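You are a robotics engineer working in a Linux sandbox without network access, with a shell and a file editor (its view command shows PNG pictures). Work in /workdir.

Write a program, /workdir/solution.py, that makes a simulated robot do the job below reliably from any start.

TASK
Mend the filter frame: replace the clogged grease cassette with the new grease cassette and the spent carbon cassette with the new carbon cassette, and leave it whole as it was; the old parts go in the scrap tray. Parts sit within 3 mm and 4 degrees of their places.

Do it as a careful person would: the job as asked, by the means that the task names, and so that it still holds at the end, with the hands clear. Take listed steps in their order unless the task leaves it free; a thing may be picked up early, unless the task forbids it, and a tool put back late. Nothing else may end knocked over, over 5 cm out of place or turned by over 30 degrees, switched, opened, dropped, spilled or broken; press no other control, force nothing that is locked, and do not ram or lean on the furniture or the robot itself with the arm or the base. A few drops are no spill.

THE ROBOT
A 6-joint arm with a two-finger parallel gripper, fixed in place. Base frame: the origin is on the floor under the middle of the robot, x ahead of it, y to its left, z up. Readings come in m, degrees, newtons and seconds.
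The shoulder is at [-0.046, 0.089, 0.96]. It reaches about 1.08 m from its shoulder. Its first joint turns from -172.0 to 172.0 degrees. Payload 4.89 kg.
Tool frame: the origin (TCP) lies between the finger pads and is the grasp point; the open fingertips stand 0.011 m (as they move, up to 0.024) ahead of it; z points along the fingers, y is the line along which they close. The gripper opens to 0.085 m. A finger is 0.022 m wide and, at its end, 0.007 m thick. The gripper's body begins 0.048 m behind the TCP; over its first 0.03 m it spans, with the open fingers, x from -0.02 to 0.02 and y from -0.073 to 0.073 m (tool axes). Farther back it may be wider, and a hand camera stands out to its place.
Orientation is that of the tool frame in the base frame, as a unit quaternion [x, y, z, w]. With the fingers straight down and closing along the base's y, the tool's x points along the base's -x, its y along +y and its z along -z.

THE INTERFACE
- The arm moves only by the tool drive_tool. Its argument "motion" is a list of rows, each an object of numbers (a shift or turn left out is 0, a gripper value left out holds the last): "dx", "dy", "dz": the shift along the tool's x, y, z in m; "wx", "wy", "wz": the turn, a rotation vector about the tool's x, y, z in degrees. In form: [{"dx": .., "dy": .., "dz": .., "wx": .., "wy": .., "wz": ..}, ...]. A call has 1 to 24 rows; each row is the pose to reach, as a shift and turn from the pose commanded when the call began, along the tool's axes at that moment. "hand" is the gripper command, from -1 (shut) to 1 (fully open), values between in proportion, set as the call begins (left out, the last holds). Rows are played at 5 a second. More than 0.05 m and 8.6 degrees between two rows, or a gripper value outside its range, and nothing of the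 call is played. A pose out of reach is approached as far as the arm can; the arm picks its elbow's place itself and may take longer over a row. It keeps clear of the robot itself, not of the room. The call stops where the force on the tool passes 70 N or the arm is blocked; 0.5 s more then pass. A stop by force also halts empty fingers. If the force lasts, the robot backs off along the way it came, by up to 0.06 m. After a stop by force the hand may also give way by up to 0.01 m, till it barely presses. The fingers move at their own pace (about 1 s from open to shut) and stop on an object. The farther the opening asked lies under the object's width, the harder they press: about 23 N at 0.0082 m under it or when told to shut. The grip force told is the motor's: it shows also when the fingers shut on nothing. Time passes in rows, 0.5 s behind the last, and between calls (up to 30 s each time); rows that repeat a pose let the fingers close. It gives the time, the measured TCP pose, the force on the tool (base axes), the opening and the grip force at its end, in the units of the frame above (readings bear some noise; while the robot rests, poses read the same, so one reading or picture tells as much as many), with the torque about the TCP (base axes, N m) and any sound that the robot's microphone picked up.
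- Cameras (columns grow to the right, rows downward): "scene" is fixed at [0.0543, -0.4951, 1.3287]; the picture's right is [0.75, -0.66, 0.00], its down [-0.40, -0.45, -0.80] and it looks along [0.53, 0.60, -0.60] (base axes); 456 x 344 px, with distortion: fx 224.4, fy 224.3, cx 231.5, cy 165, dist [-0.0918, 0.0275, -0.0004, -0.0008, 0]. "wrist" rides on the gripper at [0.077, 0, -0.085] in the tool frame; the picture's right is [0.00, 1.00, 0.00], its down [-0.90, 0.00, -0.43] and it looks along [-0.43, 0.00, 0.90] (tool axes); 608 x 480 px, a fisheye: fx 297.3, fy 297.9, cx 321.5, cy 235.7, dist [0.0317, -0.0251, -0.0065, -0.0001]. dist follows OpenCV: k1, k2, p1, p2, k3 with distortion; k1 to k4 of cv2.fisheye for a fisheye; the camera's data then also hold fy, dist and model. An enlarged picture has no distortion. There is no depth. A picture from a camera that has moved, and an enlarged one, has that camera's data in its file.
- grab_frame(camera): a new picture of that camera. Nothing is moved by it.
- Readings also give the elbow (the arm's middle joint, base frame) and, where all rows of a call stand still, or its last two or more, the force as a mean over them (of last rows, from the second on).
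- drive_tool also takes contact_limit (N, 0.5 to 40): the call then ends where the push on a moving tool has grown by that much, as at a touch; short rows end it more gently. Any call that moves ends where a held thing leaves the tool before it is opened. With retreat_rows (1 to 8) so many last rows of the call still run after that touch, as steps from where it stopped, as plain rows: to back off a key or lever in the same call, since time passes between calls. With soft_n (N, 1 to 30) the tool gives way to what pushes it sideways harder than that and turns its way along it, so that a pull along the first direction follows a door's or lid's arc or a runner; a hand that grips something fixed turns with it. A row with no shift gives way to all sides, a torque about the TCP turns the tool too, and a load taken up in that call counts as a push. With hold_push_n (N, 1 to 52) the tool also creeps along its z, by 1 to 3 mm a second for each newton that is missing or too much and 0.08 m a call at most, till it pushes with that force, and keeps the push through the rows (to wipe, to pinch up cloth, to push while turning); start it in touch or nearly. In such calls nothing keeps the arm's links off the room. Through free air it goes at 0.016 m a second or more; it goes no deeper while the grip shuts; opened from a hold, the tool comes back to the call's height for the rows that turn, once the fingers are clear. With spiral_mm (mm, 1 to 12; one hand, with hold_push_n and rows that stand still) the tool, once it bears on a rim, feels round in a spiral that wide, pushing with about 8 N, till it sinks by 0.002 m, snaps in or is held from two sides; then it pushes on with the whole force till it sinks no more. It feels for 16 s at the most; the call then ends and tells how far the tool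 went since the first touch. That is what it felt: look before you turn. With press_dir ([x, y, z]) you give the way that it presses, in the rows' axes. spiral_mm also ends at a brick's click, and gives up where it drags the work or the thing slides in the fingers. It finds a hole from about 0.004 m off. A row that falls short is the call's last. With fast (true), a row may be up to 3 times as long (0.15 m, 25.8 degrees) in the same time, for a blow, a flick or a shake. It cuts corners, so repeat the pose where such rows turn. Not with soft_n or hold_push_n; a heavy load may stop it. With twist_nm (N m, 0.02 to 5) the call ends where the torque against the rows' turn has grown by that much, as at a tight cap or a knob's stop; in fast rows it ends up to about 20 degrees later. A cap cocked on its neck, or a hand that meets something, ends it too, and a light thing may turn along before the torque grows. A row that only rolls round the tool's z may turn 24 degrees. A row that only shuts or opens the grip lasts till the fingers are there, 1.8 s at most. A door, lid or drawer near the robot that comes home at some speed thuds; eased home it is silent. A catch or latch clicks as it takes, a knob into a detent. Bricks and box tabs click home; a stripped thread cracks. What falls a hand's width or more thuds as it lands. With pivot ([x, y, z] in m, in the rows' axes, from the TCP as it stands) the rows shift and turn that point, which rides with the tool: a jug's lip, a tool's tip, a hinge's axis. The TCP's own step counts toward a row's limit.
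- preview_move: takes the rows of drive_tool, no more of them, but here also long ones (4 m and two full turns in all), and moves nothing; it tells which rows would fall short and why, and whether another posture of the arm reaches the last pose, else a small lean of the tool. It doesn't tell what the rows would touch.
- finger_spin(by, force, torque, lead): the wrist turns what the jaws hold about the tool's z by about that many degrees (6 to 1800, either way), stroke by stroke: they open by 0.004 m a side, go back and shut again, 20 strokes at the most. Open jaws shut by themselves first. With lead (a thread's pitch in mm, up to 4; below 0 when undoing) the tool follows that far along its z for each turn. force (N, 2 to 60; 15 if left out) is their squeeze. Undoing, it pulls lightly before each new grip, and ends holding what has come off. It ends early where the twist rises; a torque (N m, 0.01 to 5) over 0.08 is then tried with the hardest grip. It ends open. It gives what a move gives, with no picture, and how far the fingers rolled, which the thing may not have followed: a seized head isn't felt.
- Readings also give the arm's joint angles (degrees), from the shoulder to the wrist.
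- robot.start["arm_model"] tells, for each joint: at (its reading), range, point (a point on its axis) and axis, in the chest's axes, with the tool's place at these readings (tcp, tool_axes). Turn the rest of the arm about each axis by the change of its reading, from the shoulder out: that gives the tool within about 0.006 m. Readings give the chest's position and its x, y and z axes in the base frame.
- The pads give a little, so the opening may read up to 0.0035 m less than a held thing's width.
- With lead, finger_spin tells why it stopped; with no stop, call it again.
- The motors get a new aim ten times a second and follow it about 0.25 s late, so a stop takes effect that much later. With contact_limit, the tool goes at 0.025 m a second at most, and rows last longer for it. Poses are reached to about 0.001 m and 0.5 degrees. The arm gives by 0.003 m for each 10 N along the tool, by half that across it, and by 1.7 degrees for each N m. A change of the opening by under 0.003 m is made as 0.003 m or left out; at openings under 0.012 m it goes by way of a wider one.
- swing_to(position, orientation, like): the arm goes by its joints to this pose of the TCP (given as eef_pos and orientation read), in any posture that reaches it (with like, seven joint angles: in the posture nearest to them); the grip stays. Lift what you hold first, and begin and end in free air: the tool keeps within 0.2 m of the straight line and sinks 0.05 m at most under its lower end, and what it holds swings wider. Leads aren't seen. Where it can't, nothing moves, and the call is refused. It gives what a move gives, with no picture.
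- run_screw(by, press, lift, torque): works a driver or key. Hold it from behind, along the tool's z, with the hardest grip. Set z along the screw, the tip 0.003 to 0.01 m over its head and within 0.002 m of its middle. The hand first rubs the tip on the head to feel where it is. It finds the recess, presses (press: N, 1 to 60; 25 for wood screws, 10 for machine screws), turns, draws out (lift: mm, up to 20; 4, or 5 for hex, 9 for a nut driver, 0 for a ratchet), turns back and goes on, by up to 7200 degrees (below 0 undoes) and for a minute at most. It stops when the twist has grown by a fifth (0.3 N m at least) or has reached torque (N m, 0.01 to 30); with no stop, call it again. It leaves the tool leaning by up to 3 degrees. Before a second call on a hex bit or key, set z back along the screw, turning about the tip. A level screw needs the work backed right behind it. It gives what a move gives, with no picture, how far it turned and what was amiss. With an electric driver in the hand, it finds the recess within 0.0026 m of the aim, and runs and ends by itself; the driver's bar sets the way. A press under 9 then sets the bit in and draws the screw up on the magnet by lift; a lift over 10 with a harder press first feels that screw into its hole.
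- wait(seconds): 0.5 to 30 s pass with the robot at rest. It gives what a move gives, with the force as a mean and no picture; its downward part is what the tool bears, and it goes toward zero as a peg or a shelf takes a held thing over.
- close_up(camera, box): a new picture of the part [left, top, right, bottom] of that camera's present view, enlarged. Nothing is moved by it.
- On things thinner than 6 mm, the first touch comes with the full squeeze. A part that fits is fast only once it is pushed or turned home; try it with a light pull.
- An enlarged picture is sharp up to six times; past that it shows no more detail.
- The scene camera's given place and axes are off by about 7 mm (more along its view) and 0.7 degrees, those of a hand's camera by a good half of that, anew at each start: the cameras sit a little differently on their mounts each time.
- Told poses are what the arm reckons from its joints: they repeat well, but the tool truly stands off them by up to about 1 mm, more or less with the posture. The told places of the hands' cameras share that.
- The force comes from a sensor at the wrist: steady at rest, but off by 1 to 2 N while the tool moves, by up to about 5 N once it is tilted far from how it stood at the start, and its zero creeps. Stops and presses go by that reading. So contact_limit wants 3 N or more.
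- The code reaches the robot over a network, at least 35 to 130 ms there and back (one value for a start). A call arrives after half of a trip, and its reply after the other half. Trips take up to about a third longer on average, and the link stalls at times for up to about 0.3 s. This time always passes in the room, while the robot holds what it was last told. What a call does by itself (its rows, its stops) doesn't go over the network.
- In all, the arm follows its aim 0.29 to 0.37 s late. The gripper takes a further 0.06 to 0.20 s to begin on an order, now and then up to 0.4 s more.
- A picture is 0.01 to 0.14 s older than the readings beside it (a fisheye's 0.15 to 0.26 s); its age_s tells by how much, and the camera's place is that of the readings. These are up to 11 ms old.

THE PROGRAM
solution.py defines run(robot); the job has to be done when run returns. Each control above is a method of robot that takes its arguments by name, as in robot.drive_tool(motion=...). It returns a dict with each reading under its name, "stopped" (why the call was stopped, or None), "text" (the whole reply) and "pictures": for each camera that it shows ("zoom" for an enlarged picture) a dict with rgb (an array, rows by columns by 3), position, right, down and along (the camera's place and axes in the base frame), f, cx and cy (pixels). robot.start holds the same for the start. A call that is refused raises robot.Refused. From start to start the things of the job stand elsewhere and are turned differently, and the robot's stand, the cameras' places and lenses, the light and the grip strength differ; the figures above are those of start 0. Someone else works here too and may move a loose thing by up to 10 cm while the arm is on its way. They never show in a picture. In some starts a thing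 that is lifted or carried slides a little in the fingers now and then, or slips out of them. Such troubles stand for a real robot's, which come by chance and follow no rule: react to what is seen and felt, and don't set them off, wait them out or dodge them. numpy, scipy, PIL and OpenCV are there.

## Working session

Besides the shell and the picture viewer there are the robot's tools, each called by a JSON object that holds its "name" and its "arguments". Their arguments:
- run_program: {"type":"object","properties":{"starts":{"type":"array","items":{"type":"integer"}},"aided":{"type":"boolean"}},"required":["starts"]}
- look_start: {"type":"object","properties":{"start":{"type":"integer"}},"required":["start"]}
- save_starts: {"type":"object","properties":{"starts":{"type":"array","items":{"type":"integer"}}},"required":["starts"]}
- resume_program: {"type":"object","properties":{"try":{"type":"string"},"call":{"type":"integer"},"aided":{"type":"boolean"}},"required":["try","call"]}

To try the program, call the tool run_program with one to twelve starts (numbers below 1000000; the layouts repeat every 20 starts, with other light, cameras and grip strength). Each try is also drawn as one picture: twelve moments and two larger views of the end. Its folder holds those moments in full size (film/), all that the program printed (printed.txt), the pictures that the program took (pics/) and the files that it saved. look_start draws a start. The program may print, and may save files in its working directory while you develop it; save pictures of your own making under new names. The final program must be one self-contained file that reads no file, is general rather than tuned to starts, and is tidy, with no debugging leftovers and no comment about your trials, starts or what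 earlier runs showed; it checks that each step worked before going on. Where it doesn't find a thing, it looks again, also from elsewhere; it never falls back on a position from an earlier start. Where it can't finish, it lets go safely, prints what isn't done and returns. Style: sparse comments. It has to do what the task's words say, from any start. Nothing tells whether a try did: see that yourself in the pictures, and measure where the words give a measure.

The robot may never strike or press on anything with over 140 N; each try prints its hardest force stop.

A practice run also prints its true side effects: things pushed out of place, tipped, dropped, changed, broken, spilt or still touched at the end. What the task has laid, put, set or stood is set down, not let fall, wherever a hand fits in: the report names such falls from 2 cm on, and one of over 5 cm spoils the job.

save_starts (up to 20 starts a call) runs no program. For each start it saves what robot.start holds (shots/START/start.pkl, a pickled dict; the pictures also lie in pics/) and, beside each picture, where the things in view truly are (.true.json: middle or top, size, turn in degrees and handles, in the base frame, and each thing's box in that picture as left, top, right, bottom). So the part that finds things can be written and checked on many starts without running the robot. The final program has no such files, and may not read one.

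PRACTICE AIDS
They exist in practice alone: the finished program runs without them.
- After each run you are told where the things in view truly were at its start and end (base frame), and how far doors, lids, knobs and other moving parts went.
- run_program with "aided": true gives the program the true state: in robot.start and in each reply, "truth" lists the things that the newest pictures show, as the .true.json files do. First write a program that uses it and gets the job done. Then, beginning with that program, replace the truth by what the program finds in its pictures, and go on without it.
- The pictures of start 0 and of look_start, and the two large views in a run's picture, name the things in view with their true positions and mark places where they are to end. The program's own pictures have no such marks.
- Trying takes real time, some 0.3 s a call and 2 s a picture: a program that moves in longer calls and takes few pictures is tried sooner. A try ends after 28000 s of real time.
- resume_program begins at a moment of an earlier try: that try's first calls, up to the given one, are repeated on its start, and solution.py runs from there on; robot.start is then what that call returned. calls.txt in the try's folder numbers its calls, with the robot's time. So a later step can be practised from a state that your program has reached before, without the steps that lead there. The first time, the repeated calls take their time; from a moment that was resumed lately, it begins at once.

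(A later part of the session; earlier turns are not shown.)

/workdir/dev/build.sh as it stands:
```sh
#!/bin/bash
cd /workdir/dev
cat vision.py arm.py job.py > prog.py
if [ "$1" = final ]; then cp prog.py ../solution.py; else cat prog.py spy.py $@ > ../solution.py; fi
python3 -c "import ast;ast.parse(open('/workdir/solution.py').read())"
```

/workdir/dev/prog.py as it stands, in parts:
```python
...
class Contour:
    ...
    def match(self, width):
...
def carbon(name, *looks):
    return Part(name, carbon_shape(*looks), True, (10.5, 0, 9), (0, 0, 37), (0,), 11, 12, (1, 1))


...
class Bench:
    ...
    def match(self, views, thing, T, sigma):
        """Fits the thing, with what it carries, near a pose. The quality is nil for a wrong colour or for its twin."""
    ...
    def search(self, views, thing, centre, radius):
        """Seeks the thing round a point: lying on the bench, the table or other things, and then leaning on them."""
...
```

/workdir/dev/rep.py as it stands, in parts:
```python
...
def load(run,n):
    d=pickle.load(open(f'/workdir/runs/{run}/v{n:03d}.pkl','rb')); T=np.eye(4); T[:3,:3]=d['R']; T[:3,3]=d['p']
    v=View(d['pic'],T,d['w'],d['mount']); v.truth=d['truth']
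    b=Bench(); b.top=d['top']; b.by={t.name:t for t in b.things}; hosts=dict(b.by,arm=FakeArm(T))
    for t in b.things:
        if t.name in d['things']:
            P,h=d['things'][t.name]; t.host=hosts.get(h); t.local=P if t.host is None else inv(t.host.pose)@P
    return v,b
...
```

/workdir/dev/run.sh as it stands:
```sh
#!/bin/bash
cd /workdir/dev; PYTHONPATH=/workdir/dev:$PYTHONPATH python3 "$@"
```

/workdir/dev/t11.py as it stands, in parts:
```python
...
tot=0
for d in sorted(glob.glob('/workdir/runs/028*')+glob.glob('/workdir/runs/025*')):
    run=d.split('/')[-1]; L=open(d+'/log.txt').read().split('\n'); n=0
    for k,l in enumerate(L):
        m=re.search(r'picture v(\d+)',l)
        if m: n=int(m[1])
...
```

{"name": "run_program", "arguments": {"starts": [110,111,112,113,114,115,116,117,118,119]}}

```text
start 110: the program ran to its end; ended at 636 s after 345 calls; force stops 0; side effects: none; picture: runs/033_start110/film.png
truly, at the start (base frame, m): filter frame middle [0.618, 0.253, 0.792], turned -84.0 degrees; new grease cassette middle [0.479, -0.049, 0.771], turned -90.0 degrees; new carbon cassette middle [0.662, -0.05, 0.767], turned -90.0 degrees; backing grid middle [0.606, 0.317, 0.779], turned -84.0 degrees; backing grid middle [0.619, 0.188, 0.779], turned -84.0 degrees; wire retainer middle [0.596, 0.316, 0.795], turned -84.0 degrees; wire retainer middle [0.609, 0.187, 0.795], turned -84.0 degrees; clogged grease cassette middle [0.603, 0.251, 0.775], turned -84.0 degrees; spent carbon cassette middle [0.613, 0.252, 0.776], turned -84.0 degrees; scrap top [0.587, 0.56, 0.756], turned -90.0 degrees; brown work board middle [0.585, 0.255, 0.746], turned -90.0 degrees
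truly, at the end (base frame, m): filter frame middle [0.618, 0.253, 0.792], turned -84.0 degrees; new grease cassette middle [0.603, 0.252, 0.775], turned -85.0 degrees; new carbon cassette middle [0.613, 0.252, 0.776], turned -84.0 degrees; backing grid middle [0.607, 0.318, 0.779], turned -85.0 degrees; backing grid middle [0.62, 0.188, 0.779], turned -84.0 degrees; wire retainer middle [0.596, 0.316, 0.795], turned -84.0 degrees; wire retainer middle [0.609, 0.187, 0.795], turned -84.0 degrees; clogged grease cassette middle [0.647, 0.553, 0.775], turned -90.0 degrees; spent carbon cassette middle [0.484, 0.553, 0.771], turned -90.0 degrees; scrap top [0.587, 0.56, 0.756], turned -90.0 degrees; scrap tray middle [0.587, 0.56, 0.772], turned -90.0 degrees; brown work board middle [0.585, 0.255, 0.746], turned -90.0 degrees
the right grid slipped out of the fingers
the right retainer wasn't caught by its handle
The filter frame is mended.

start 111: the program ran to its end; ended at 580 s after 341 calls; force stops 0; side effects: none; picture: runs/033_start111/film.png
truly, at the start (base frame, m): filter frame middle [0.669, 0.218, 0.792], turned -95.0 degrees; new grease cassette middle [0.572, -0.079, 0.771], turned -90.0 degrees; new carbon cassette middle [0.796, -0.142, 0.767], turned 51.0 degrees; backing grid middle [0.669, 0.283, 0.779], turned -95.0 degrees; backing grid middle [0.657, 0.154, 0.779], turned -95.0 degrees; wire retainer middle [0.659, 0.284, 0.795], turned -95.0 degrees; wire retainer middle [0.647, 0.155, 0.795], turned -95.0 degrees; clogged grease cassette middle [0.653, 0.219, 0.775], turned -95.0 degrees; spent carbon cassette middle [0.663, 0.218, 0.776], turned -95.0 degrees; scrap top [0.682, 0.53, 0.756], turned -90.0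 degrees; brown work board middle [0.679, 0.225, 0.746], turned -90.0 degrees
truly, at the end (base frame, m): filter frame middle [0.669, 0.218, 0.792], turned -95.0 degrees; new grease cassette middle [0.653, 0.22, 0.775], turned -95.0 degrees; new carbon cassette middle [0.663, 0.219, 0.776], turned 85.0 degrees; backing grid middle [0.67, 0.283, 0.779], turned -95.0 degrees; backing grid middle [0.658, 0.154, 0.779], turned -95.0 degrees; wire retainer middle [0.659, 0.284, 0.795], turned -95.0 degrees; wire retainer middle [0.647, 0.155, 0.795], turned -95.0 degrees; clogged grease cassette middle [0.742, 0.522, 0.775], turned -91.0 degrees; spent carbon cassette middle [0.579, 0.524, 0.771], turned -91.0 degrees; scrap top [0.682, 0.53, 0.756], turned -90.0 degrees; scrap tray middle [0.682, 0.53, 0.772], turned -90.0 degrees; brown work board middle [0.679, 0.225, 0.746], turned -90.0 degrees
the new carbon cassette doesn't sit in its seat
The filter frame is mended.

start 112: the program ran to its end; ended at 596 s after 313 calls; force stops 0; side effects: none; picture: runs/033_start112/film.png
truly, at the start (base frame, m): filter frame middle [0.738, 0.216, 0.792], turned -83.0 degrees; new grease cassette middle [0.587, -0.134, 0.771], turned 87.0 degrees; new carbon cassette middle [0.781, -0.123, 0.767], turned 91.0 degrees; backing grid middle [0.725, 0.28, 0.779], turned -83.0 degrees; backing grid middle [0.74, 0.151, 0.779], turned -83.0 degrees; wire retainer middle [0.715, 0.279, 0.795], turned -83.0 degrees; wire retainer middle [0.73, 0.149, 0.795], turned -83.0 degrees; clogged grease cassette middle [0.723, 0.214, 0.775], turned -83.0 degrees; spent carbon cassette middle [0.733, 0.215, 0.776], turned -83.0 degrees; scrap top [0.718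, 0.531, 0.756], turned -90.0 degrees
truly, at the end (base frame, m): filter frame middle [0.738, 0.216, 0.792], turned -83.0 degrees; new grease cassette middle [0.723, 0.213, 0.775], turned -83.0 degrees; new carbon cassette middle [0.734, 0.215, 0.776], turned 97.0 degrees; backing grid middle [0.726, 0.279, 0.779], turned -83.0 degrees; backing grid middle [0.741, 0.151, 0.779], turned -83.0 degrees; wire retainer middle [0.715, 0.278, 0.795], turned -84.0 degrees; wire retainer middle [0.73, 0.149, 0.795], turned -84.0 degrees; clogged grease cassette middle [0.778, 0.519, 0.775], turned -90.0 degrees; spent carbon cassette middle [0.616, 0.523, 0.771], turned -90.0 degrees; scrap top [0.718, 0.531, 0.756], turned -90.0 degrees; scrap tray middle [0.718, 0.531, 0.772], turned -90.0 degrees; brown work board middle [0.716, 0.226, 0.746], turned -90.0 degrees
The filter frame is mended.

start 113: the program ran to its end; ended at 567 s after 310 calls; force stops 0; side effects: none; picture: runs/033_start113/film.png
truly, at the start (base frame, m): filter frame middle [0.749, 0.198, 0.792], turned -93.0 degrees; new grease cassette middle [0.627, -0.083, 0.771], turned -89.0 degrees; new carbon cassette middle [0.81, -0.081, 0.767], turned -89.0 degrees; backing grid middle [0.747, 0.264, 0.779], turned -93.0 degrees; backing grid middle [0.74, 0.134, 0.779], turned -93.0 degrees; wire retainer middle [0.737, 0.264, 0.795], turned -93.0 degrees; wire retainer middle [0.73, 0.134, 0.795], turned -93.0 degrees; clogged grease cassette middle [0.734, 0.199, 0.775], turned -93.0 degrees; spent carbon cassette middle [0.744, 0.199, 0.776], turned -93.0 degrees; scrap top [0.723, 0.528, 0.756], turned -89.0 degrees
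truly, at the end (base frame, m): filter frame middle [0.749, 0.199, 0.792], turned -93.0 degrees; new grease cassette middle [0.733, 0.2, 0.775], turned -93.0 degrees; new carbon cassette middle [0.744, 0.199, 0.776], turned -93.0 degrees; backing grid middle [0.747, 0.264, 0.779], turned -93.0 degrees; backing grid middle [0.74, 0.134, 0.779], turned -93.0 degrees; wire retainer middle [0.737, 0.264, 0.795], turned -93.0 degrees; wire retainer middle [0.73, 0.135, 0.795], turned -93.0 degrees; clogged grease cassette middle [0.785, 0.52, 0.775], turned -90.0 degrees; spent carbon cassette middle [0.622, 0.519, 0.771], turned -89.0 degrees; scrap top [0.723, 0.528, 0.756], turned -89.0 degrees; scrap tray middle [0.723, 0.528, 0.772], turned -89.0 degrees; brown work board middle [0.728, 0.223, 0.746], turned -89.0 degrees
The filter frame is mended.

start 114: the program ran to its end; ended at 585 s after 327 calls; force stops 0; side effects: none; picture: runs/033_start114/film.png
truly, at the start (base frame, m): filter frame middle [0.64, 0.291, 0.792], turned -101.0 degrees; new grease cassette middle [0.526, -0.007, 0.771], turned -90.0 degrees; new carbon cassette middle [0.709, -0.006, 0.767], turned -90.0 degrees; backing grid middle [0.646, 0.356, 0.779], turned -101.0 degrees; backing grid middle [0.622, 0.228, 0.779], turned -101.0 degrees; wire retainer middle [0.636, 0.358, 0.795], turned -101.0 degrees; wire retainer middle [0.612, 0.23, 0.795], turned -101.0 degrees; clogged grease cassette middle [0.624, 0.294, 0.775], turned -101.0 degrees; spent carbon cassette middle [0.634, 0.292, 0.776], turned -101.0 degrees; scrap top [0.627, 0.604, 0.756], turned -90.0 degrees; brown work board middle [0.629, 0.299, 0.746], turned -90.0 degrees; scrap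 tray middle [0.627, 0.604, 0.772], turned -90.0 degrees
truly, at the end (base frame, m): filter frame middle [0.639, 0.291, 0.792], turned -101.0 degrees; new grease cassette middle [0.624, 0.294, 0.775], turned -101.0 degrees; new carbon cassette middle [0.634, 0.292, 0.776], turned -101.0 degrees; backing grid middle [0.647, 0.356, 0.779], turned -101.0 degrees; backing grid middle [0.622, 0.228, 0.779], turned -100.0 degrees; wire retainer middle [0.636, 0.358, 0.795], turned -101.0 degrees; wire retainer middle [0.612, 0.23, 0.795], turned -101.0 degrees; clogged grease cassette middle [0.687, 0.596, 0.775], turned -90.0 degrees; spent carbon cassette middle [0.525, 0.594, 0.771], turned -89.0 degrees; scrap top [0.627, 0.604, 0.756], turned -90.0 degrees; scrap tray middle [0.627, 0.604, 0.772], turned -90.0 degrees; brown work board middle [0.629, 0.299, 0.746], turned -90.0 degrees
the new grease cassette wasn't caught by its handle
The filter frame is mended.

start 115: the program ran to its end; ended at 576 s after 329 calls; force stops 0; side effects: none; picture: runs/033_start115/film.png
truly, at the start (base frame, m): filter frame middle [0.751, 0.183, 0.792], turned -86.0 degrees; new grease cassette middle [0.637, -0.113, 0.771], turned -89.0 degrees; new carbon cassette middle [0.82, -0.109, 0.767], turned -89.0 degrees; backing grid middle [0.741, 0.248, 0.779], turned -86.0 degrees; backing grid middle [0.75, 0.118, 0.779], turned -86.0 degrees; wire retainer middle [0.731, 0.247, 0.795], turned -86.0 degrees; wire retainer middle [0.74, 0.117, 0.795], turned -86.0 degrees; clogged grease cassette middle [0.736, 0.182, 0.775], turned -86.0 degrees; spent carbon cassette middle [0.746, 0.183, 0.776], turned -86.0 degrees; scrap top [0.727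, 0.499, 0.756], turned -89.0 degrees
truly, at the end (base frame, m): filter frame middle [0.749, 0.184, 0.792], turned -86.0 degrees; new grease cassette middle [0.734, 0.183, 0.775], turned -86.0 degrees; new carbon cassette middle [0.745, 0.184, 0.776], turned -86.0 degrees; backing grid middle [0.74, 0.25, 0.779], turned -86.0 degrees; backing grid middle [0.748, 0.119, 0.779], turned -86.0 degrees; wire retainer middle [0.729, 0.248, 0.795], turned -86.0 degrees; wire retainer middle [0.738, 0.118, 0.795], turned -86.0 degrees; clogged grease cassette middle [0.788, 0.492, 0.775], turned -89.0 degrees; spent carbon cassette middle [0.625, 0.49, 0.771], turned -89.0 degrees; scrap top [0.727, 0.499, 0.756], turned -89.0 degrees; scrap tray middle [0.727, 0.499, 0.772], turned -89.0 degrees; brown work board middle [0.734, 0.194, 0.746], turned -89.0 degrees
the left retainer won't come free
The filter frame is mended.

start 116: the program ran to its end; ended at 659 s after 353 calls; force stops 0; side effects: none; picture: runs/033_start116/film.png
truly, at the start (base frame, m): filter frame middle [0.612, 0.36, 0.792], turned -96.0 degrees; new grease cassette middle [0.535, 0.077, 0.771], turned -89.0 degrees; new carbon cassette middle [0.718, 0.079, 0.767], turned -89.0 degrees; backing grid middle [0.612, 0.425, 0.779], turned -96.0 degrees; backing grid middle [0.599, 0.296, 0.779], turned -96.0 degrees; wire retainer middle [0.602, 0.426, 0.795], turned -96.0 degrees; wire retainer middle [0.59, 0.297, 0.795], turned -96.0 degrees; clogged grease cassette middle [0.596, 0.362, 0.775], turned -96.0 degrees; spent carbon cassette middle [0.606, 0.361, 0.776], turned -96.0 degrees; scrap top [0.631, 0.688, 0.756], turned -89.0 degrees; brown work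 board middle [0.636, 0.383, 0.746], turned -89.0 degrees; scrap tray middle [0.631, 0.688, 0.772], turned -89.0 degrees
truly, at the end (base frame, m): filter frame middle [0.611, 0.36, 0.792], turned -96.0 degrees; new grease cassette middle [0.596, 0.362, 0.775], turned -96.0 degrees; new carbon cassette middle [0.606, 0.36, 0.776], turned -96.0 degrees; backing grid middle [0.613, 0.425, 0.779], turned -96.0 degrees; backing grid middle [0.6, 0.295, 0.779], turned -96.0 degrees; wire retainer middle [0.602, 0.426, 0.795], turned -96.0 degrees; wire retainer middle [0.589, 0.297, 0.795], turned -96.0 degrees; clogged grease cassette middle [0.693, 0.682, 0.775], turned -89.0 degrees; spent carbon cassette middle [0.529, 0.679, 0.771], turned -90.0 degrees; scrap top [0.631, 0.688, 0.756], turned -89.0 degrees; scrap tray middle [0.631, 0.688, 0.772], turned -89.0 degrees; brown work board middle [0.636, 0.383, 0.746], turned -89.0 degrees
the right grid slipped out of the fingers
the right retainer slipped out of the fingers
The filter frame is mended.

start 117: the program ran to its end; ended at 548 s after 328 calls; force stops 0; side effects: none; picture: runs/033_start117/film.png
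truly, at the start (base frame, m): filter frame middle [0.624, 0.247, 0.792], turned -90.0 degrees; new grease cassette middle [0.587, -0.066, 0.771], turned -90.0 degrees; new carbon cassette middle [0.823, -0.121, 0.767], turned 9.0 degrees; backing grid middle [0.618, 0.312, 0.779], turned -90.0 degrees; backing grid middle [0.618, 0.182, 0.779], turned -90.0 degrees; wire retainer middle [0.608, 0.312, 0.795], turned -90.0 degrees; wire retainer middle [0.608, 0.182, 0.795], turned -90.0 degrees; clogged grease cassette middle [0.608, 0.247, 0.775], turned -90.0 degrees; spent carbon cassette middle [0.618, 0.247, 0.776], turned -90.0 degrees; scrap top [0.692, 0.544, 0.756], turned -90.0 degrees; brown work board middle [0.692, 0.239, 0.746], turned -90.0 degrees
truly, at the end (base frame, m): filter frame middle [0.624, 0.247, 0.792], turned -90.0 degrees; new grease cassette middle [0.608, 0.247, 0.775], turned -90.0 degrees; new carbon cassette middle [0.618, 0.247, 0.776], turned 90.0 degrees; backing grid middle [0.62, 0.313, 0.779], turned -90.0 degrees; backing grid middle [0.619, 0.182, 0.779], turned -90.0 degrees; wire retainer middle [0.608, 0.312, 0.795], turned -90.0 degrees; wire retainer middle [0.608, 0.182, 0.795], turned -90.0 degrees; clogged grease cassette middle [0.752, 0.536, 0.775], turned -90.0 degrees; spent carbon cassette middle [0.589, 0.536, 0.771], turned -90.0 degrees; scrap top [0.692, 0.544, 0.756], turned -90.0 degrees; scrap tray middle [0.692, 0.544, 0.772], turned -90.0 degrees; brown work board middle [0.692, 0.239, 0.746], turned -90.0 degrees
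the spent carbon cassette slipped out of the fingers
The filter frame is mended.

start 118: the program ran to its end; ended at 693 s after 383 calls; force stops 0; side effects: none; picture: runs/033_start118/film.png
truly, at the start (base frame, m): filter frame middle [0.687, 0.281, 0.792], turned -97.0 degrees; new grease cassette middle [0.618, -0.025, 0.771], turned -89.0 degrees; new carbon cassette middle [0.825, -0.067, 0.767], turned 116.0 degrees; backing grid middle [0.69, 0.346, 0.779], turned -97.0 degrees; backing grid middle [0.673, 0.217, 0.779], turned -97.0 degrees; wire retainer middle [0.68, 0.347, 0.795], turned -97.0 degrees; wire retainer middle [0.663, 0.218, 0.795], turned -97.0 degrees; clogged grease cassette middle [0.672, 0.282, 0.775], turned -97.0 degrees; spent carbon cassette middle [0.682, 0.281, 0.776], turned -97.0 degrees; scrap top [0.709, 0.587, 0.756], turned -89.0 degrees; brown work board middle [0.716, 0.282, 0.746], turned -89.0 degrees
truly, at the end (base frame, m): filter frame middle [0.687, 0.279, 0.792], turned -97.0 degrees; new grease cassette middle [0.672, 0.281, 0.775], turned -97.0 degrees; new carbon cassette middle [0.682, 0.279, 0.776], turned 83.0 degrees; backing grid middle [0.69, 0.344, 0.779], turned -97.0 degrees; backing grid middle [0.674, 0.215, 0.779], turned -97.0 degrees; wire retainer middle [0.679, 0.346, 0.795], turned -97.0 degrees; wire retainer middle [0.663, 0.217, 0.795], turned -97.0 degrees; clogged grease cassette middle [0.771, 0.578, 0.775], turned -89.0 degrees; spent carbon cassette middle [0.609, 0.575, 0.771], turned -89.0 degrees; scrap top [0.709, 0.587, 0.756], turned -89.0 degrees; scrap tray middle [0.709, 0.587, 0.772], turned -89.0 degrees; brown work board middle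 [0.716, 0.282, 0.746], turned -89.0 degrees
the new grease cassette wasn't caught by its handle
the right grid slipped out of the fingers
The filter frame is mended.

start 119: the program ran to its end; ended at 578 s after 327 calls; force stops 0; side effects: none; picture: runs/033_start119/film.png
truly, at the start (base frame, m): filter frame middle [0.615, 0.213, 0.792], turned -88.0 degrees; new grease cassette middle [0.504, -0.088, 0.771], turned -92.0 degrees; new carbon cassette middle [0.712, -0.103, 0.767], turned -70.0 degrees; backing grid middle [0.606, 0.278, 0.779], turned -88.0 degrees; backing grid middle [0.611, 0.148, 0.779], turned -88.0 degrees; wire retainer middle [0.596, 0.278, 0.795], turned -88.0 degrees; wire retainer middle [0.601, 0.148, 0.795], turned -88.0 degrees; clogged grease cassette middle [0.599, 0.213, 0.775], turned -88.0 degrees; spent carbon cassette middle [0.609, 0.213, 0.776], turned -88.0 degrees; scrap top [0.626, 0.519, 0.756], turned -92.0 degrees
truly, at the end (base frame, m): filter frame middle [0.614, 0.214, 0.792], turned -88.0 degrees; new grease cassette middle [0.599, 0.213, 0.775], turned -88.0 degrees; new carbon cassette middle [0.609, 0.214, 0.776], turned -88.0 degrees; backing grid middle [0.607, 0.278, 0.779], turned -88.0 degrees; backing grid middle [0.612, 0.149, 0.779], turned -88.0 degrees; wire retainer middle [0.596, 0.278, 0.795], turned -88.0 degrees; wire retainer middle [0.601, 0.148, 0.795], turned -88.0 degrees; clogged grease cassette middle [0.686, 0.51, 0.775], turned -92.0 degrees; spent carbon cassette middle [0.522, 0.515, 0.771], turned -92.0 degrees; scrap top [0.626, 0.519, 0.756], turned -92.0 degrees; scrap tray middle [0.626, 0.519, 0.772], turned -92.0 degrees; brown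 work board middle [0.618, 0.214, 0.746], turned -92.0 degrees
the new carbon cassette wasn't caught by its handle
The filter frame is mended.
```

```bash
cd /workdir/dev; cat > t13.py <<'EOF'
from rep import *
import glob,re
tiles=[]
for d in sorted(glob.glob('/workdir/runs/028*')+glob.glob('/workdir/runs/030*')+glob.glob('/workdir/runs/025*')):
    run=d.split('/')[-1]; L=open(d+'/log.txt').read().split('\n'); n=0
    for l in L:
        m=re.search(r'picture v(\d+)',l)
        if m: n=int(m[1])
        if re.match(r'\s*track new carbon cassette True',l):
            v,b=load(run,n); t=[t for t in v.truth if t['name']=='new carbon cassette'][0]
            print(run,n,t['yaw'],t['centre']); tiles.append((run,n,t['yaw'],v)); break
a=[t for t in tiles if abs(t[2]+90)<25][:2]; b=[t for t in tiles if abs(t[2]-90)<45][:2]
ims=[]
for run,n,yaw,v in a+b:
    im=np.asarray(v.pic['rgb']).astype(float); im=(255*(im/255)**0.55).astype(np.uint8)[:,:,::-1].copy()
    cv2.putText(im,f'{run} yaw {yaw}',(10,25),0,0.7,(0,0,255),2); ims.append(im)
cv2.imwrite('/tmp/carbon.png',np.vstack([np.hstack(ims[:2]),np.hstack(ims[2:4])]))
EOF
./run.sh t13.py; ls /workdir/pics | head -50
```

```text
025_start22 35 -79.0 [0.693, -0.032, 0.767]
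025_start33 39 -89.0 [0.81, -0.081, 0.767]
025_start34 35 -90.0 [0.709, -0.006, 0.767]
025_start35 35 -89.0 [0.82, -0.109, 0.767]
025_start38 54 116.0 [0.825, -0.066, 0.767]
025_start39 35 -70.0 [0.712, -0.103, 0.767]
025_start40 38 -92.0 [0.793, -0.056, 0.767]
025_start41 35 -90.0 [0.773, 0.022, 0.767]
025_start49 38 -84.0 [0.913, -0.133, 0.767]
028_start42 62 -79.0 [0.693, -0.032, 0.767]
028_start43 79 88.0 [0.869, -0.065, 0.767]
028_start45 45 -90.0 [0.7, 0.073, 0.767]
028_start47 55 6.0 [0.83, -0.126, 0.767]
028_start48 53 -78.0 [0.857, 0.058, 0.767]
028_start56 61 -89.0 [0.718, 0.08, 0.767]
028_start57 60 9.0 [0.823, -0.121, 0.767]
028_start58 64 116.0 [0.825, -0.066, 0.767]
030_start104 37 -99.0 [0.827, -0.038, 0.767]
030_start106 37 -89.0 [0.871, -0.002, 0.767]
all_scene.png
all_wrist.png
m1.png
m2.png
m3.png
```

View /tmp/carbon.png

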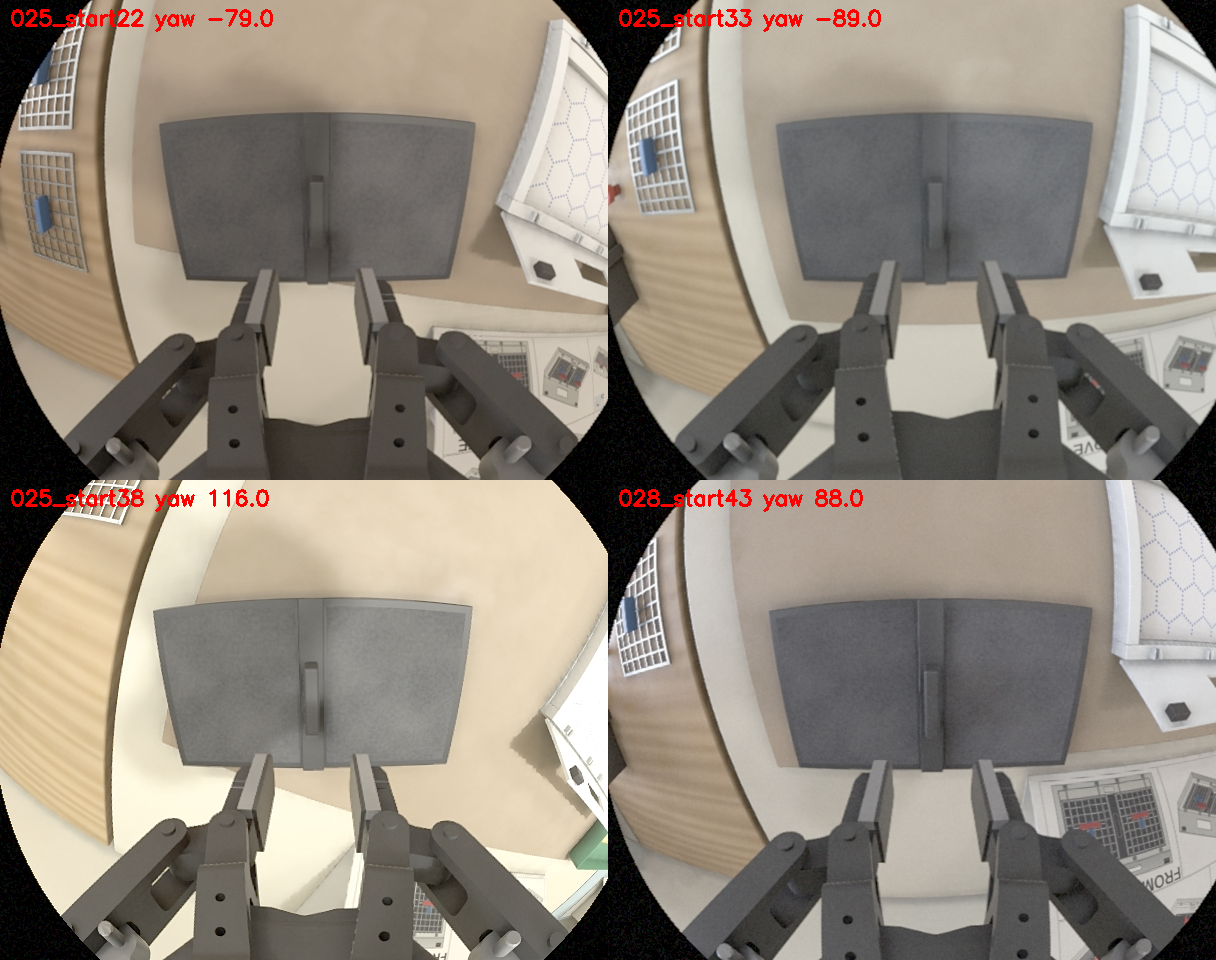

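{"name": "run_program", "arguments": {"starts": [73102,48207,91544,26318,60953,384671,517029,802456,145835,999980]}}

```text
start 73102: the program ran to its end; ended at 546 s after 308 calls; force stops 0; side effects: none; picture: runs/034_start73102/film.png
truly, at the start (base frame, m): filter frame middle [0.597, 0.259, 0.792], turned -95.0 degrees; new grease cassette middle [0.455, -0.033, 0.771], turned -91.0 degrees; new carbon cassette middle [0.693, -0.032, 0.767], turned -79.0 degrees; backing grid middle [0.597, 0.324, 0.779], turned -95.0 degrees; backing grid middle [0.586, 0.195, 0.779], turned -95.0 degrees; wire retainer middle [0.587, 0.325, 0.795], turned -95.0 degrees; wire retainer middle [0.576, 0.196, 0.795], turned -95.0 degrees; clogged grease cassette middle [0.581, 0.26, 0.775], turned -95.0 degrees; spent carbon cassette middle [0.591, 0.259, 0.776], turned -95.0 degrees; scrap top [0.575, 0.574, 0.756], turned -91.0 degrees; brown work board middle [0.567, 0.27, 0.746], turned -91.0 degrees
truly, at the end (base frame, m): filter frame middle [0.597, 0.259, 0.792], turned -95.0 degrees; new grease cassette middle [0.581, 0.26, 0.775], turned -95.0 degrees; new carbon cassette middle [0.591, 0.259, 0.776], turned -95.0 degrees; backing grid middle [0.597, 0.324, 0.779], turned -95.0 degrees; backing grid middle [0.585, 0.194, 0.779], turned -95.0 degrees; wire retainer middle [0.587, 0.325, 0.795], turned -95.0 degrees; wire retainer middle [0.575, 0.196, 0.795], turned -95.0 degrees; clogged grease cassette middle [0.635, 0.564, 0.775], turned -92.0 degrees; spent carbon cassette middle [0.471, 0.569, 0.771], turned -91.0 degrees; scrap top [0.575, 0.574, 0.756], turned -91.0 degrees; scrap tray middle [0.575, 0.574, 0.772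], turned -91.0 degrees; brown work board middle [0.567, 0.27, 0.746], turned -91.0 degrees
The filter frame is mended.

start 48207: the program ran to its end; ended at 625 s after 349 calls; force stops 0; side effects: none; picture: runs/034_start48207/film.png
truly, at the start (base frame, m): filter frame middle [0.665, 0.198, 0.792], turned -93.0 degrees; new grease cassette middle [0.593, -0.132, 0.771], turned 95.0 degrees; new carbon cassette middle [0.83, -0.126, 0.767], turned 6.0 degrees; backing grid middle [0.662, 0.264, 0.779], turned -93.0 degrees; backing grid middle [0.655, 0.134, 0.779], turned -93.0 degrees; wire retainer middle [0.652, 0.264, 0.795], turned -93.0 degrees; wire retainer middle [0.645, 0.134, 0.795], turned -93.0 degrees; clogged grease cassette middle [0.649, 0.199, 0.775], turned -93.0 degrees; spent carbon cassette middle [0.659, 0.199, 0.776], turned -93.0 degrees; scrap top [0.722, 0.518, 0.756], turned -90.0 degrees; scrap tray middle [0.722, 0.518, 0.772], turned -90.0 degrees
truly, at the end (base frame, m): filter frame middle [0.664, 0.2, 0.792], turned -93.0 degrees; new grease cassette middle [0.648, 0.202, 0.775], turned -93.0 degrees; new carbon cassette middle [0.659, 0.2, 0.776], turned 87.0 degrees; backing grid middle [0.662, 0.265, 0.779], turned -93.0 degrees; backing grid middle [0.656, 0.135, 0.779], turned -93.0 degrees; wire retainer middle [0.651, 0.266, 0.795], turned -93.0 degrees; wire retainer middle [0.645, 0.136, 0.795], turned -93.0 degrees; clogged grease cassette middle [0.783, 0.51, 0.775], turned -90.0 degrees; spent carbon cassette middle [0.619, 0.51, 0.771], turned -90.0 degrees; scrap top [0.722, 0.518, 0.756], turned -90.0 degrees; scrap tray middle [0.722, 0.518, 0.772], turned -90.0 degrees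; brown work board middle [0.721, 0.213, 0.746], turned -90.0 degrees
the left retainer won't come free
the right retainer wasn't caught by its handle
The filter frame is mended.

start 91544: the program ran to its end; ended at 729 s after 390 calls; force stops 0; side effects: none; picture: runs/034_start91544/film.png
truly, at the start (base frame, m): filter frame middle [0.649, 0.295, 0.792], turned -80.0 degrees; new grease cassette middle [0.574, -0.04, 0.771], turned 97.0 degrees; new carbon cassette middle [0.827, -0.038, 0.767], turned -99.0 degrees; backing grid middle [0.632, 0.358, 0.779], turned -80.0 degrees; backing grid middle [0.654, 0.229, 0.779], turned -80.0 degrees; wire retainer middle [0.622, 0.356, 0.795], turned -80.0 degrees; wire retainer middle [0.644, 0.228, 0.795], turned -80.0 degrees; clogged grease cassette middle [0.633, 0.292, 0.775], turned -80.0 degrees; spent carbon cassette middle [0.643, 0.294, 0.776], turned -80.0 degrees; scrap top [0.665, 0.624, 0.756], turned -89.0 degrees; impeller middle [0.629, -0.445, 0.758], turned -90.0 degrees; impeller thumb nut middle [0.729, -0.39, 0.754], turned -90.0 degrees
truly, at the end (base frame, m): filter frame middle [0.65, 0.295, 0.792], turned -80.0 degrees; new grease cassette middle [0.635, 0.292, 0.775], turned -80.0 degrees; new carbon cassette middle [0.646, 0.294, 0.776], turned -80.0 degrees; backing grid middle [0.635, 0.358, 0.779], turned -80.0 degrees; backing grid middle [0.656, 0.229, 0.779], turned -80.0 degrees; wire retainer middle [0.623, 0.356, 0.795], turned -81.0 degrees; wire retainer middle [0.645, 0.228, 0.795], turned -80.0 degrees; clogged grease cassette middle [0.725, 0.617, 0.775], turned -89.0 degrees; spent carbon cassette middle [0.563, 0.616, 0.771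], turned -90.0 degrees; scrap top [0.665, 0.624, 0.756], turned -89.0 degrees; scrap tray middle [0.665, 0.624, 0.772], turned -89.0 degrees; brown work board middle [0.669, 0.319, 0.746], turned -89.0 degrees
the right retainer wasn't caught by its handle
the right retainer won't snap into its clips
The filter frame is mended.

start 26318: the program ran to its end; ended at 552 s after 310 calls; force stops 0; side effects: none; picture: runs/034_start26318/film.png
truly, at the start (base frame, m): filter frame middle [0.687, 0.281, 0.792], turned -97.0 degrees; new grease cassette middle [0.618, -0.025, 0.771], turned -89.0 degrees; new carbon cassette middle [0.825, -0.067, 0.767], turned 116.0 degrees; backing grid middle [0.69, 0.346, 0.779], turned -97.0 degrees; backing grid middle [0.673, 0.217, 0.779], turned -97.0 degrees; wire retainer middle [0.68, 0.347, 0.795], turned -97.0 degrees; wire retainer middle [0.663, 0.218, 0.795], turned -97.0 degrees; clogged grease cassette middle [0.672, 0.282, 0.775], turned -97.0 degrees; spent carbon cassette middle [0.682, 0.281, 0.776], turned -97.0 degrees; scrap top [0.709, 0.587, 0.756], turned -89.0 degrees; brown work board middle [0.716, 0.282, 0.746], turned -89.0 degrees
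truly, at the end (base frame, m): filter frame middle [0.687, 0.281, 0.792], turned -97.0 degrees; new grease cassette middle [0.671, 0.283, 0.775], turned -97.0 degrees; new carbon cassette middle [0.682, 0.281, 0.776], turned 83.0 degrees; backing grid middle [0.69, 0.346, 0.779], turned -97.0 degrees; backing grid middle [0.674, 0.216, 0.779], turned -97.0 degrees; wire retainer middle [0.679, 0.347, 0.795], turned -97.0 degrees; wire retainer middle [0.663, 0.218, 0.795], turned -97.0 degrees; clogged grease cassette middle [0.77, 0.579, 0.775], turned -89.0 degrees; spent carbon cassette middle [0.607, 0.577, 0.771], turned -89.0 degrees; scrap top [0.709, 0.587, 0.756], turned -89.0 degrees; scrap tray middle [0.709, 0.587, 0.772], turned -89.0 degrees; brown work board middle [0.716, 0.282, 0.746], turned -89.0 degrees
The filter frame is mended.

start 60953: the program ran to its end; ended at 609 s after 329 calls; force stops 0; side effects: none; picture: runs/034_start60953/film.png
truly, at the start (base frame, m): filter frame middle [0.749, 0.198, 0.792], turned -93.0 degrees; new grease cassette middle [0.627, -0.083, 0.771], turned -89.0 degrees; new carbon cassette middle [0.81, -0.081, 0.767], turned -89.0 degrees; backing grid middle [0.747, 0.264, 0.779], turned -93.0 degrees; backing grid middle [0.74, 0.134, 0.779], turned -93.0 degrees; wire retainer middle [0.737, 0.264, 0.795], turned -93.0 degrees; wire retainer middle [0.73, 0.134, 0.795], turned -93.0 degrees; clogged grease cassette middle [0.734, 0.199, 0.775], turned -93.0 degrees; spent carbon cassette middle [0.744, 0.199, 0.776], turned -93.0 degrees; scrap top [0.723, 0.528, 0.756], turned -89.0 degrees
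truly, at the end (base frame, m): filter frame middle [0.749, 0.199, 0.792], turned -93.0 degrees; new grease cassette middle [0.734, 0.2, 0.775], turned -93.0 degrees; new carbon cassette middle [0.745, 0.198, 0.776], turned -93.0 degrees; backing grid middle [0.749, 0.264, 0.779], turned -93.0 degrees; backing grid middle [0.741, 0.133, 0.779], turned -93.0 degrees; wire retainer middle [0.737, 0.264, 0.795], turned -93.0 degrees; wire retainer middle [0.73, 0.135, 0.795], turned -93.0 degrees; clogged grease cassette middle [0.785, 0.521, 0.775], turned -89.0 degrees; spent carbon cassette middle [0.621, 0.518, 0.771], turned -89.0 degrees; scrap top [0.723, 0.528, 0.756], turned -89.0 degrees; scrap tray middle [0.723, 0.528, 0.772], turned -89.0 degrees; brown work board middle [0.728, 0.223, 0.746], turned -89.0 degrees
the left grid wasn't caught by its handle
The filter frame is mended.

start 384671: the program ran to its end; ended at 586 s after 330 calls; force stops 0; side effects: none; picture: runs/034_start384671/film.png
truly, at the start (base frame, m): filter frame middle [0.669, 0.218, 0.792], turned -95.0 degrees; new grease cassette middle [0.572, -0.079, 0.771], turned -90.0 degrees; new carbon cassette middle [0.796, -0.142, 0.767], turned 51.0 degrees; backing grid middle [0.668, 0.283, 0.779], turned -95.0 degrees; backing grid middle [0.657, 0.154, 0.779], turned -95.0 degrees; wire retainer middle [0.659, 0.284, 0.795], turned -95.0 degrees; wire retainer middle [0.647, 0.155, 0.795], turned -95.0 degrees; clogged grease cassette middle [0.653, 0.22, 0.775], turned -95.0 degrees; spent carbon cassette middle [0.663, 0.219, 0.776], turned -95.0 degrees; scrap top [0.681, 0.53, 0.756], turned -90.0 degrees
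truly, at the end (base frame, m): filter frame middle [0.669, 0.218, 0.792], turned -95.0 degrees; new grease cassette middle [0.653, 0.22, 0.775], turned -95.0 degrees; new carbon cassette middle [0.663, 0.219, 0.776], turned 85.0 degrees; backing grid middle [0.67, 0.283, 0.779], turned -95.0 degrees; backing grid middle [0.658, 0.154, 0.779], turned -95.0 degrees; wire retainer middle [0.659, 0.284, 0.795], turned -95.0 degrees; wire retainer middle [0.647, 0.155, 0.795], turned -95.0 degrees; clogged grease cassette middle [0.741, 0.523, 0.775], turned -90.0 degrees; spent carbon cassette middle [0.577, 0.523, 0.771], turned -90.0 degrees; scrap top [0.681, 0.53, 0.756], turned -90.0 degrees; scrap tray middle [0.681, 0.53, 0.772], turned -90.0 degrees; brown work board middle [0.679, 0.225, 0.746], turned -90.0 degrees
the spent carbon cassette slipped out of the fingers
The filter frame is mended.

start 517029: the program ran to its end; ended at 625 s after 341 calls; force stops 0; side effects: none; picture: runs/034_start517029/film.png
truly, at the start (base frame, m): filter frame middle [0.82, 0.2, 0.792], turned -97.0 degrees; new grease cassette middle [0.66, -0.074, 0.771], turned -92.0 degrees; new carbon cassette middle [0.913, -0.133, 0.767], turned -84.0 degrees; backing grid middle [0.822, 0.265, 0.779], turned -97.0 degrees; backing grid middle [0.806, 0.136, 0.779], turned -97.0 degrees; wire retainer middle [0.812, 0.266, 0.795], turned -97.0 degrees; wire retainer middle [0.796, 0.137, 0.795], turned -97.0 degrees; clogged grease cassette middle [0.804, 0.202, 0.775], turned -97.0 degrees; spent carbon cassette middle [0.814, 0.2, 0.776], turned -97.0 degrees; scrap top [0.784, 0.532, 0.756], turned -92.0 degrees
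truly, at the end (base frame, m): filter frame middle [0.82, 0.2, 0.792], turned -97.0 degrees; new grease cassette middle [0.805, 0.202, 0.775], turned -97.0 degrees; new carbon cassette middle [0.815, 0.201, 0.776], turned -97.0 degrees; backing grid middle [0.822, 0.265, 0.779], turned -97.0 degrees; backing grid middle [0.806, 0.136, 0.779], turned -97.0 degrees; wire retainer middle [0.812, 0.266, 0.795], turned -97.0 degrees; wire retainer middle [0.796, 0.137, 0.795], turned -97.0 degrees; clogged grease cassette middle [0.845, 0.522, 0.775], turned -92.0 degrees; spent carbon cassette middle [0.683, 0.528, 0.771], turned -92.0 degrees; scrap top [0.784, 0.532, 0.756], turned -92.0 degrees; scrap tray middle [0.784, 0.532, 0.772], turned -92.0 degrees; brown work board middle [0.774, 0.227, 0.746], turned -92.0 degrees
the left grid wasn't caught by its handle
The filter frame is mended.

start 802456: the program ran to its end; ended at 559 s after 308 calls; force stops 0; side effects: none; picture: runs/034_start802456/film.png
truly, at the start (base frame, m): filter frame middle [0.612, 0.36, 0.792], turned -96.0 degrees; new grease cassette middle [0.535, 0.077, 0.771], turned -89.0 degrees; new carbon cassette middle [0.718, 0.079, 0.767], turned -89.0 degrees; backing grid middle [0.612, 0.425, 0.779], turned -96.0 degrees; backing grid middle [0.599, 0.296, 0.779], turned -96.0 degrees; wire retainer middle [0.602, 0.426, 0.795], turned -96.0 degrees; wire retainer middle [0.59, 0.297, 0.795], turned -96.0 degrees; clogged grease cassette middle [0.596, 0.362, 0.775], turned -96.0 degrees; spent carbon cassette middle [0.606, 0.361, 0.776], turned -96.0 degrees; scrap top [0.631, 0.688, 0.756], turned -89.0 degrees; brown work board middle [0.636,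 0.383, 0.746], turned -89.0 degrees
truly, at the end (base frame, m): filter frame middle [0.612, 0.36, 0.792], turned -96.0 degrees; new grease cassette middle [0.596, 0.361, 0.775], turned -96.0 degrees; new carbon cassette middle [0.606, 0.36, 0.776], turned -96.0 degrees; backing grid middle [0.614, 0.425, 0.779], turned -96.0 degrees; backing grid middle [0.6, 0.295, 0.779], turned -96.0 degrees; wire retainer middle [0.602, 0.426, 0.795], turned -96.0 degrees; wire retainer middle [0.59, 0.297, 0.795], turned -96.0 degrees; clogged grease cassette middle [0.693, 0.682, 0.775], turned -89.0 degrees; spent carbon cassette middle [0.53, 0.679, 0.771], turned -90.0 degrees; scrap top [0.631, 0.688, 0.756], turned -89.0 degrees; scrap tray middle [0.631, 0.688, 0.772], turned -89.0 degrees; brown work board middle [0.636, 0.383, 0.746], turned -89.0 degrees
The filter frame is mended.

start 145835: the program ran to its end; ended at 1249 s after 593 calls; force stops 0; side effects: none; picture: runs/034_start145835/film.png
truly, at the start (base frame, m): filter frame middle [0.751, 0.183, 0.792], turned -86.0 degrees; new grease cassette middle [0.637, -0.113, 0.771], turned -89.0 degrees; new carbon cassette middle [0.82, -0.109, 0.767], turned -89.0 degrees; backing grid middle [0.741, 0.247, 0.779], turned -86.0 degrees; backing grid middle [0.75, 0.118, 0.779], turned -86.0 degrees; wire retainer middle [0.731, 0.247, 0.795], turned -86.0 degrees; wire retainer middle [0.74, 0.117, 0.795], turned -86.0 degrees; clogged grease cassette middle [0.736, 0.182, 0.775], turned -86.0 degrees; spent carbon cassette middle [0.746, 0.182, 0.776], turned -86.0 degrees; scrap top [0.727, 0.499, 0.756], turned -89.0 degrees; scrap tray middle [0.727, 0.499, 0.772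], turned -89.0 degrees
truly, at the end (base frame, m): filter frame middle [0.744, 0.184, 0.792], turned -84.0 degrees; new grease cassette middle [0.727, 0.182, 0.775], turned -84.0 degrees; new carbon cassette middle [0.738, 0.182, 0.776], turned -84.0 degrees; backing grid middle [0.732, 0.248, 0.779], turned -84.0 degrees; backing grid middle [0.746, 0.118, 0.779], turned -84.0 degrees; wire retainer middle [0.721, 0.247, 0.795], turned -84.0 degrees; wire retainer middle [0.735, 0.117, 0.795], turned -84.0 degrees; clogged grease cassette middle [0.783, 0.488, 0.775], turned -88.0 degrees; spent carbon cassette middle [0.625, 0.488, 0.771], turned -88.0 degrees; scrap top [0.727, 0.499, 0.756], turned -89.0 degrees; scrap tray middle [0.727, 0.499, 0.772], turned -89.0 degrees; brown work board middle [0.734, 0.194, 0.746], turned -89.0 degrees
the filter frame is no longer where it was seen
the filter frame is no longer where it was seen
the filter frame is no longer where it was seen
the filter frame is no longer where it was seen
the right retainer won't come free
the right retainer slipped out of the fingers
the new grease cassette slipped out of the fingers
the new carbon cassette won't go into its seat
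the left grid slipped out of the fingers
the left retainer won't snap into its clips
The filter frame is mended.

start 999980: the program ran to its end; ended at 586 s after 335 calls; force stops 0; side effects: none; picture: runs/034_start999980/film.png
truly, at the start (base frame, m): filter frame middle [0.802, 0.231, 0.792], turned -86.0 degrees; new grease cassette middle [0.61, -0.049, 0.771], turned -92.0 degrees; new carbon cassette middle [0.793, -0.056, 0.767], turned -92.0 degrees; backing grid middle [0.792, 0.296, 0.779], turned -86.0 degrees; backing grid middle [0.801, 0.166, 0.779], turned -86.0 degrees; wire retainer middle [0.782, 0.295, 0.795], turned -86.0 degrees; wire retainer middle [0.791, 0.165, 0.795], turned -86.0 degrees; clogged grease cassette middle [0.786, 0.23, 0.775], turned -86.0 degrees; spent carbon cassette middle [0.796, 0.231, 0.776], turned -86.0 degrees; scrap top [0.739, 0.556, 0.756], turned -92.0 degrees; brown work board middle [0.727, 0.251, 0.746], turned -92.0 degrees
truly, at the end (base frame, m): filter frame middle [0.8, 0.236, 0.792], turned -86.0 degrees; new grease cassette middle [0.785, 0.235, 0.775], turned -86.0 degrees; new carbon cassette middle [0.796, 0.235, 0.776], turned -86.0 degrees; backing grid middle [0.791, 0.3, 0.779], turned -86.0 degrees; backing grid middle [0.8, 0.17, 0.779], turned -86.0 degrees; wire retainer middle [0.78, 0.299, 0.795], turned -86.0 degrees; wire retainer middle [0.789, 0.17, 0.795], turned -86.0 degrees; clogged grease cassette middle [0.798, 0.546, 0.775], turned -93.0 degrees; spent carbon cassette middle [0.636, 0.552, 0.771], turned -92.0 degrees; scrap top [0.739, 0.556, 0.756], turned -92.0 degrees; scrap tray middle [0.739, 0.556, 0.772], turned -92.0 degrees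; brown work board middle [0.727, 0.251, 0.746], turned -92.0 degrees
the left retainer won't come free
The filter frame is mended.
```

```bash
cd /workdir/dev; cmp ../solution.py final_v5.py && ./build.sh
```

```text
(no output)
```

{"name": "run_program", "arguments": {"starts": [145835,91544], "aided": true}}

```text
start 145835: the program ran to its end; ended at 703 s after 413 calls; force stops 0; side effects: none; picture: runs/035_start145835/film.png
truly, at the start (base frame, m): filter frame middle [0.751, 0.183, 0.792], turned -86.0 degrees; new grease cassette middle [0.637, -0.113, 0.771], turned -89.0 degrees; new carbon cassette middle [0.82, -0.109, 0.767], turned -89.0 degrees; backing grid middle [0.741, 0.247, 0.779], turned -86.0 degrees; backing grid middle [0.75, 0.118, 0.779], turned -86.0 degrees; wire retainer middle [0.731, 0.247, 0.795], turned -86.0 degrees; wire retainer middle [0.74, 0.117, 0.795], turned -86.0 degrees; clogged grease cassette middle [0.736, 0.182, 0.775], turned -86.0 degrees; spent carbon cassette middle [0.746, 0.182, 0.776], turned -86.0 degrees; scrap top [0.727, 0.499, 0.756], turned -89.0 degrees; scrap tray middle [0.727, 0.499, 0.772], turned -89.0 degrees
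truly, at the end (base frame, m): filter frame middle [0.759, 0.185, 0.792], turned -88.0 degrees; new grease cassette middle [0.743, 0.185, 0.775], turned -88.0 degrees; new carbon cassette middle [0.752, 0.186, 0.776], turned -88.0 degrees; backing grid middle [0.752, 0.25, 0.779], turned -88.0 degrees; backing grid middle [0.755, 0.119, 0.779], turned -88.0 degrees; wire retainer middle [0.741, 0.25, 0.795], turned -88.0 degrees; wire retainer middle [0.746, 0.12, 0.795], turned -88.0 degrees; clogged grease cassette middle [0.78, 0.487, 0.775], turned -89.0 degrees; spent carbon cassette middle [0.624, 0.49, 0.771], turned -89.0 degrees; scrap top [0.727, 0.499, 0.756], turned -89.0 degrees; scrap tray middle [0.727, 0.499, 0.772], turned -89.0 degrees; brown work board middle [0.735, 0.194, 0.746], turned -89.0 degrees
the right retainer won't come free
The filter frame is mended.

start 91544: the program ran to its end; ended at 559 s after 310 calls; force stops 0; side effects: none; picture: runs/035_start91544/film.png
truly, at the start (base frame, m): filter frame middle [0.649, 0.295, 0.792], turned -80.0 degrees; new grease cassette middle [0.574, -0.04, 0.771], turned 97.0 degrees; new carbon cassette middle [0.827, -0.038, 0.767], turned -99.0 degrees; backing grid middle [0.632, 0.358, 0.779], turned -80.0 degrees; backing grid middle [0.654, 0.229, 0.779], turned -80.0 degrees; wire retainer middle [0.622, 0.356, 0.795], turned -80.0 degrees; wire retainer middle [0.644, 0.228, 0.795], turned -80.0 degrees; clogged grease cassette middle [0.633, 0.292, 0.775], turned -80.0 degrees; spent carbon cassette middle [0.643, 0.294, 0.776], turned -80.0 degrees; scrap top [0.665, 0.624, 0.756], turned -89.0 degrees; impeller middle [0.629, -0.445, 0.758], turned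 -90.0 degrees; impeller thumb nut middle [0.729, -0.39, 0.754], turned -90.0 degrees
truly, at the end (base frame, m): filter frame middle [0.649, 0.295, 0.792], turned -80.0 degrees; new grease cassette middle [0.633, 0.293, 0.775], turned -80.0 degrees; new carbon cassette middle [0.644, 0.294, 0.776], turned -81.0 degrees; backing grid middle [0.633, 0.358, 0.779], turned -80.0 degrees; backing grid middle [0.655, 0.229, 0.779], turned -80.0 degrees; wire retainer middle [0.623, 0.356, 0.795], turned -80.0 degrees; wire retainer middle [0.644, 0.228, 0.795], turned -80.0 degrees; clogged grease cassette middle [0.725, 0.618, 0.775], turned -89.0 degrees; spent carbon cassette middle [0.562, 0.615, 0.771], turned -89.0 degrees; scrap top [0.665, 0.624, 0.756], turned -89.0 degrees; scrap tray middle [0.665, 0.624, 0.772], turned -89.0 degrees; brown work board middle [0.669, 0.319, 0.746], turned -89.0 degrees
The filter frame is mended.
```

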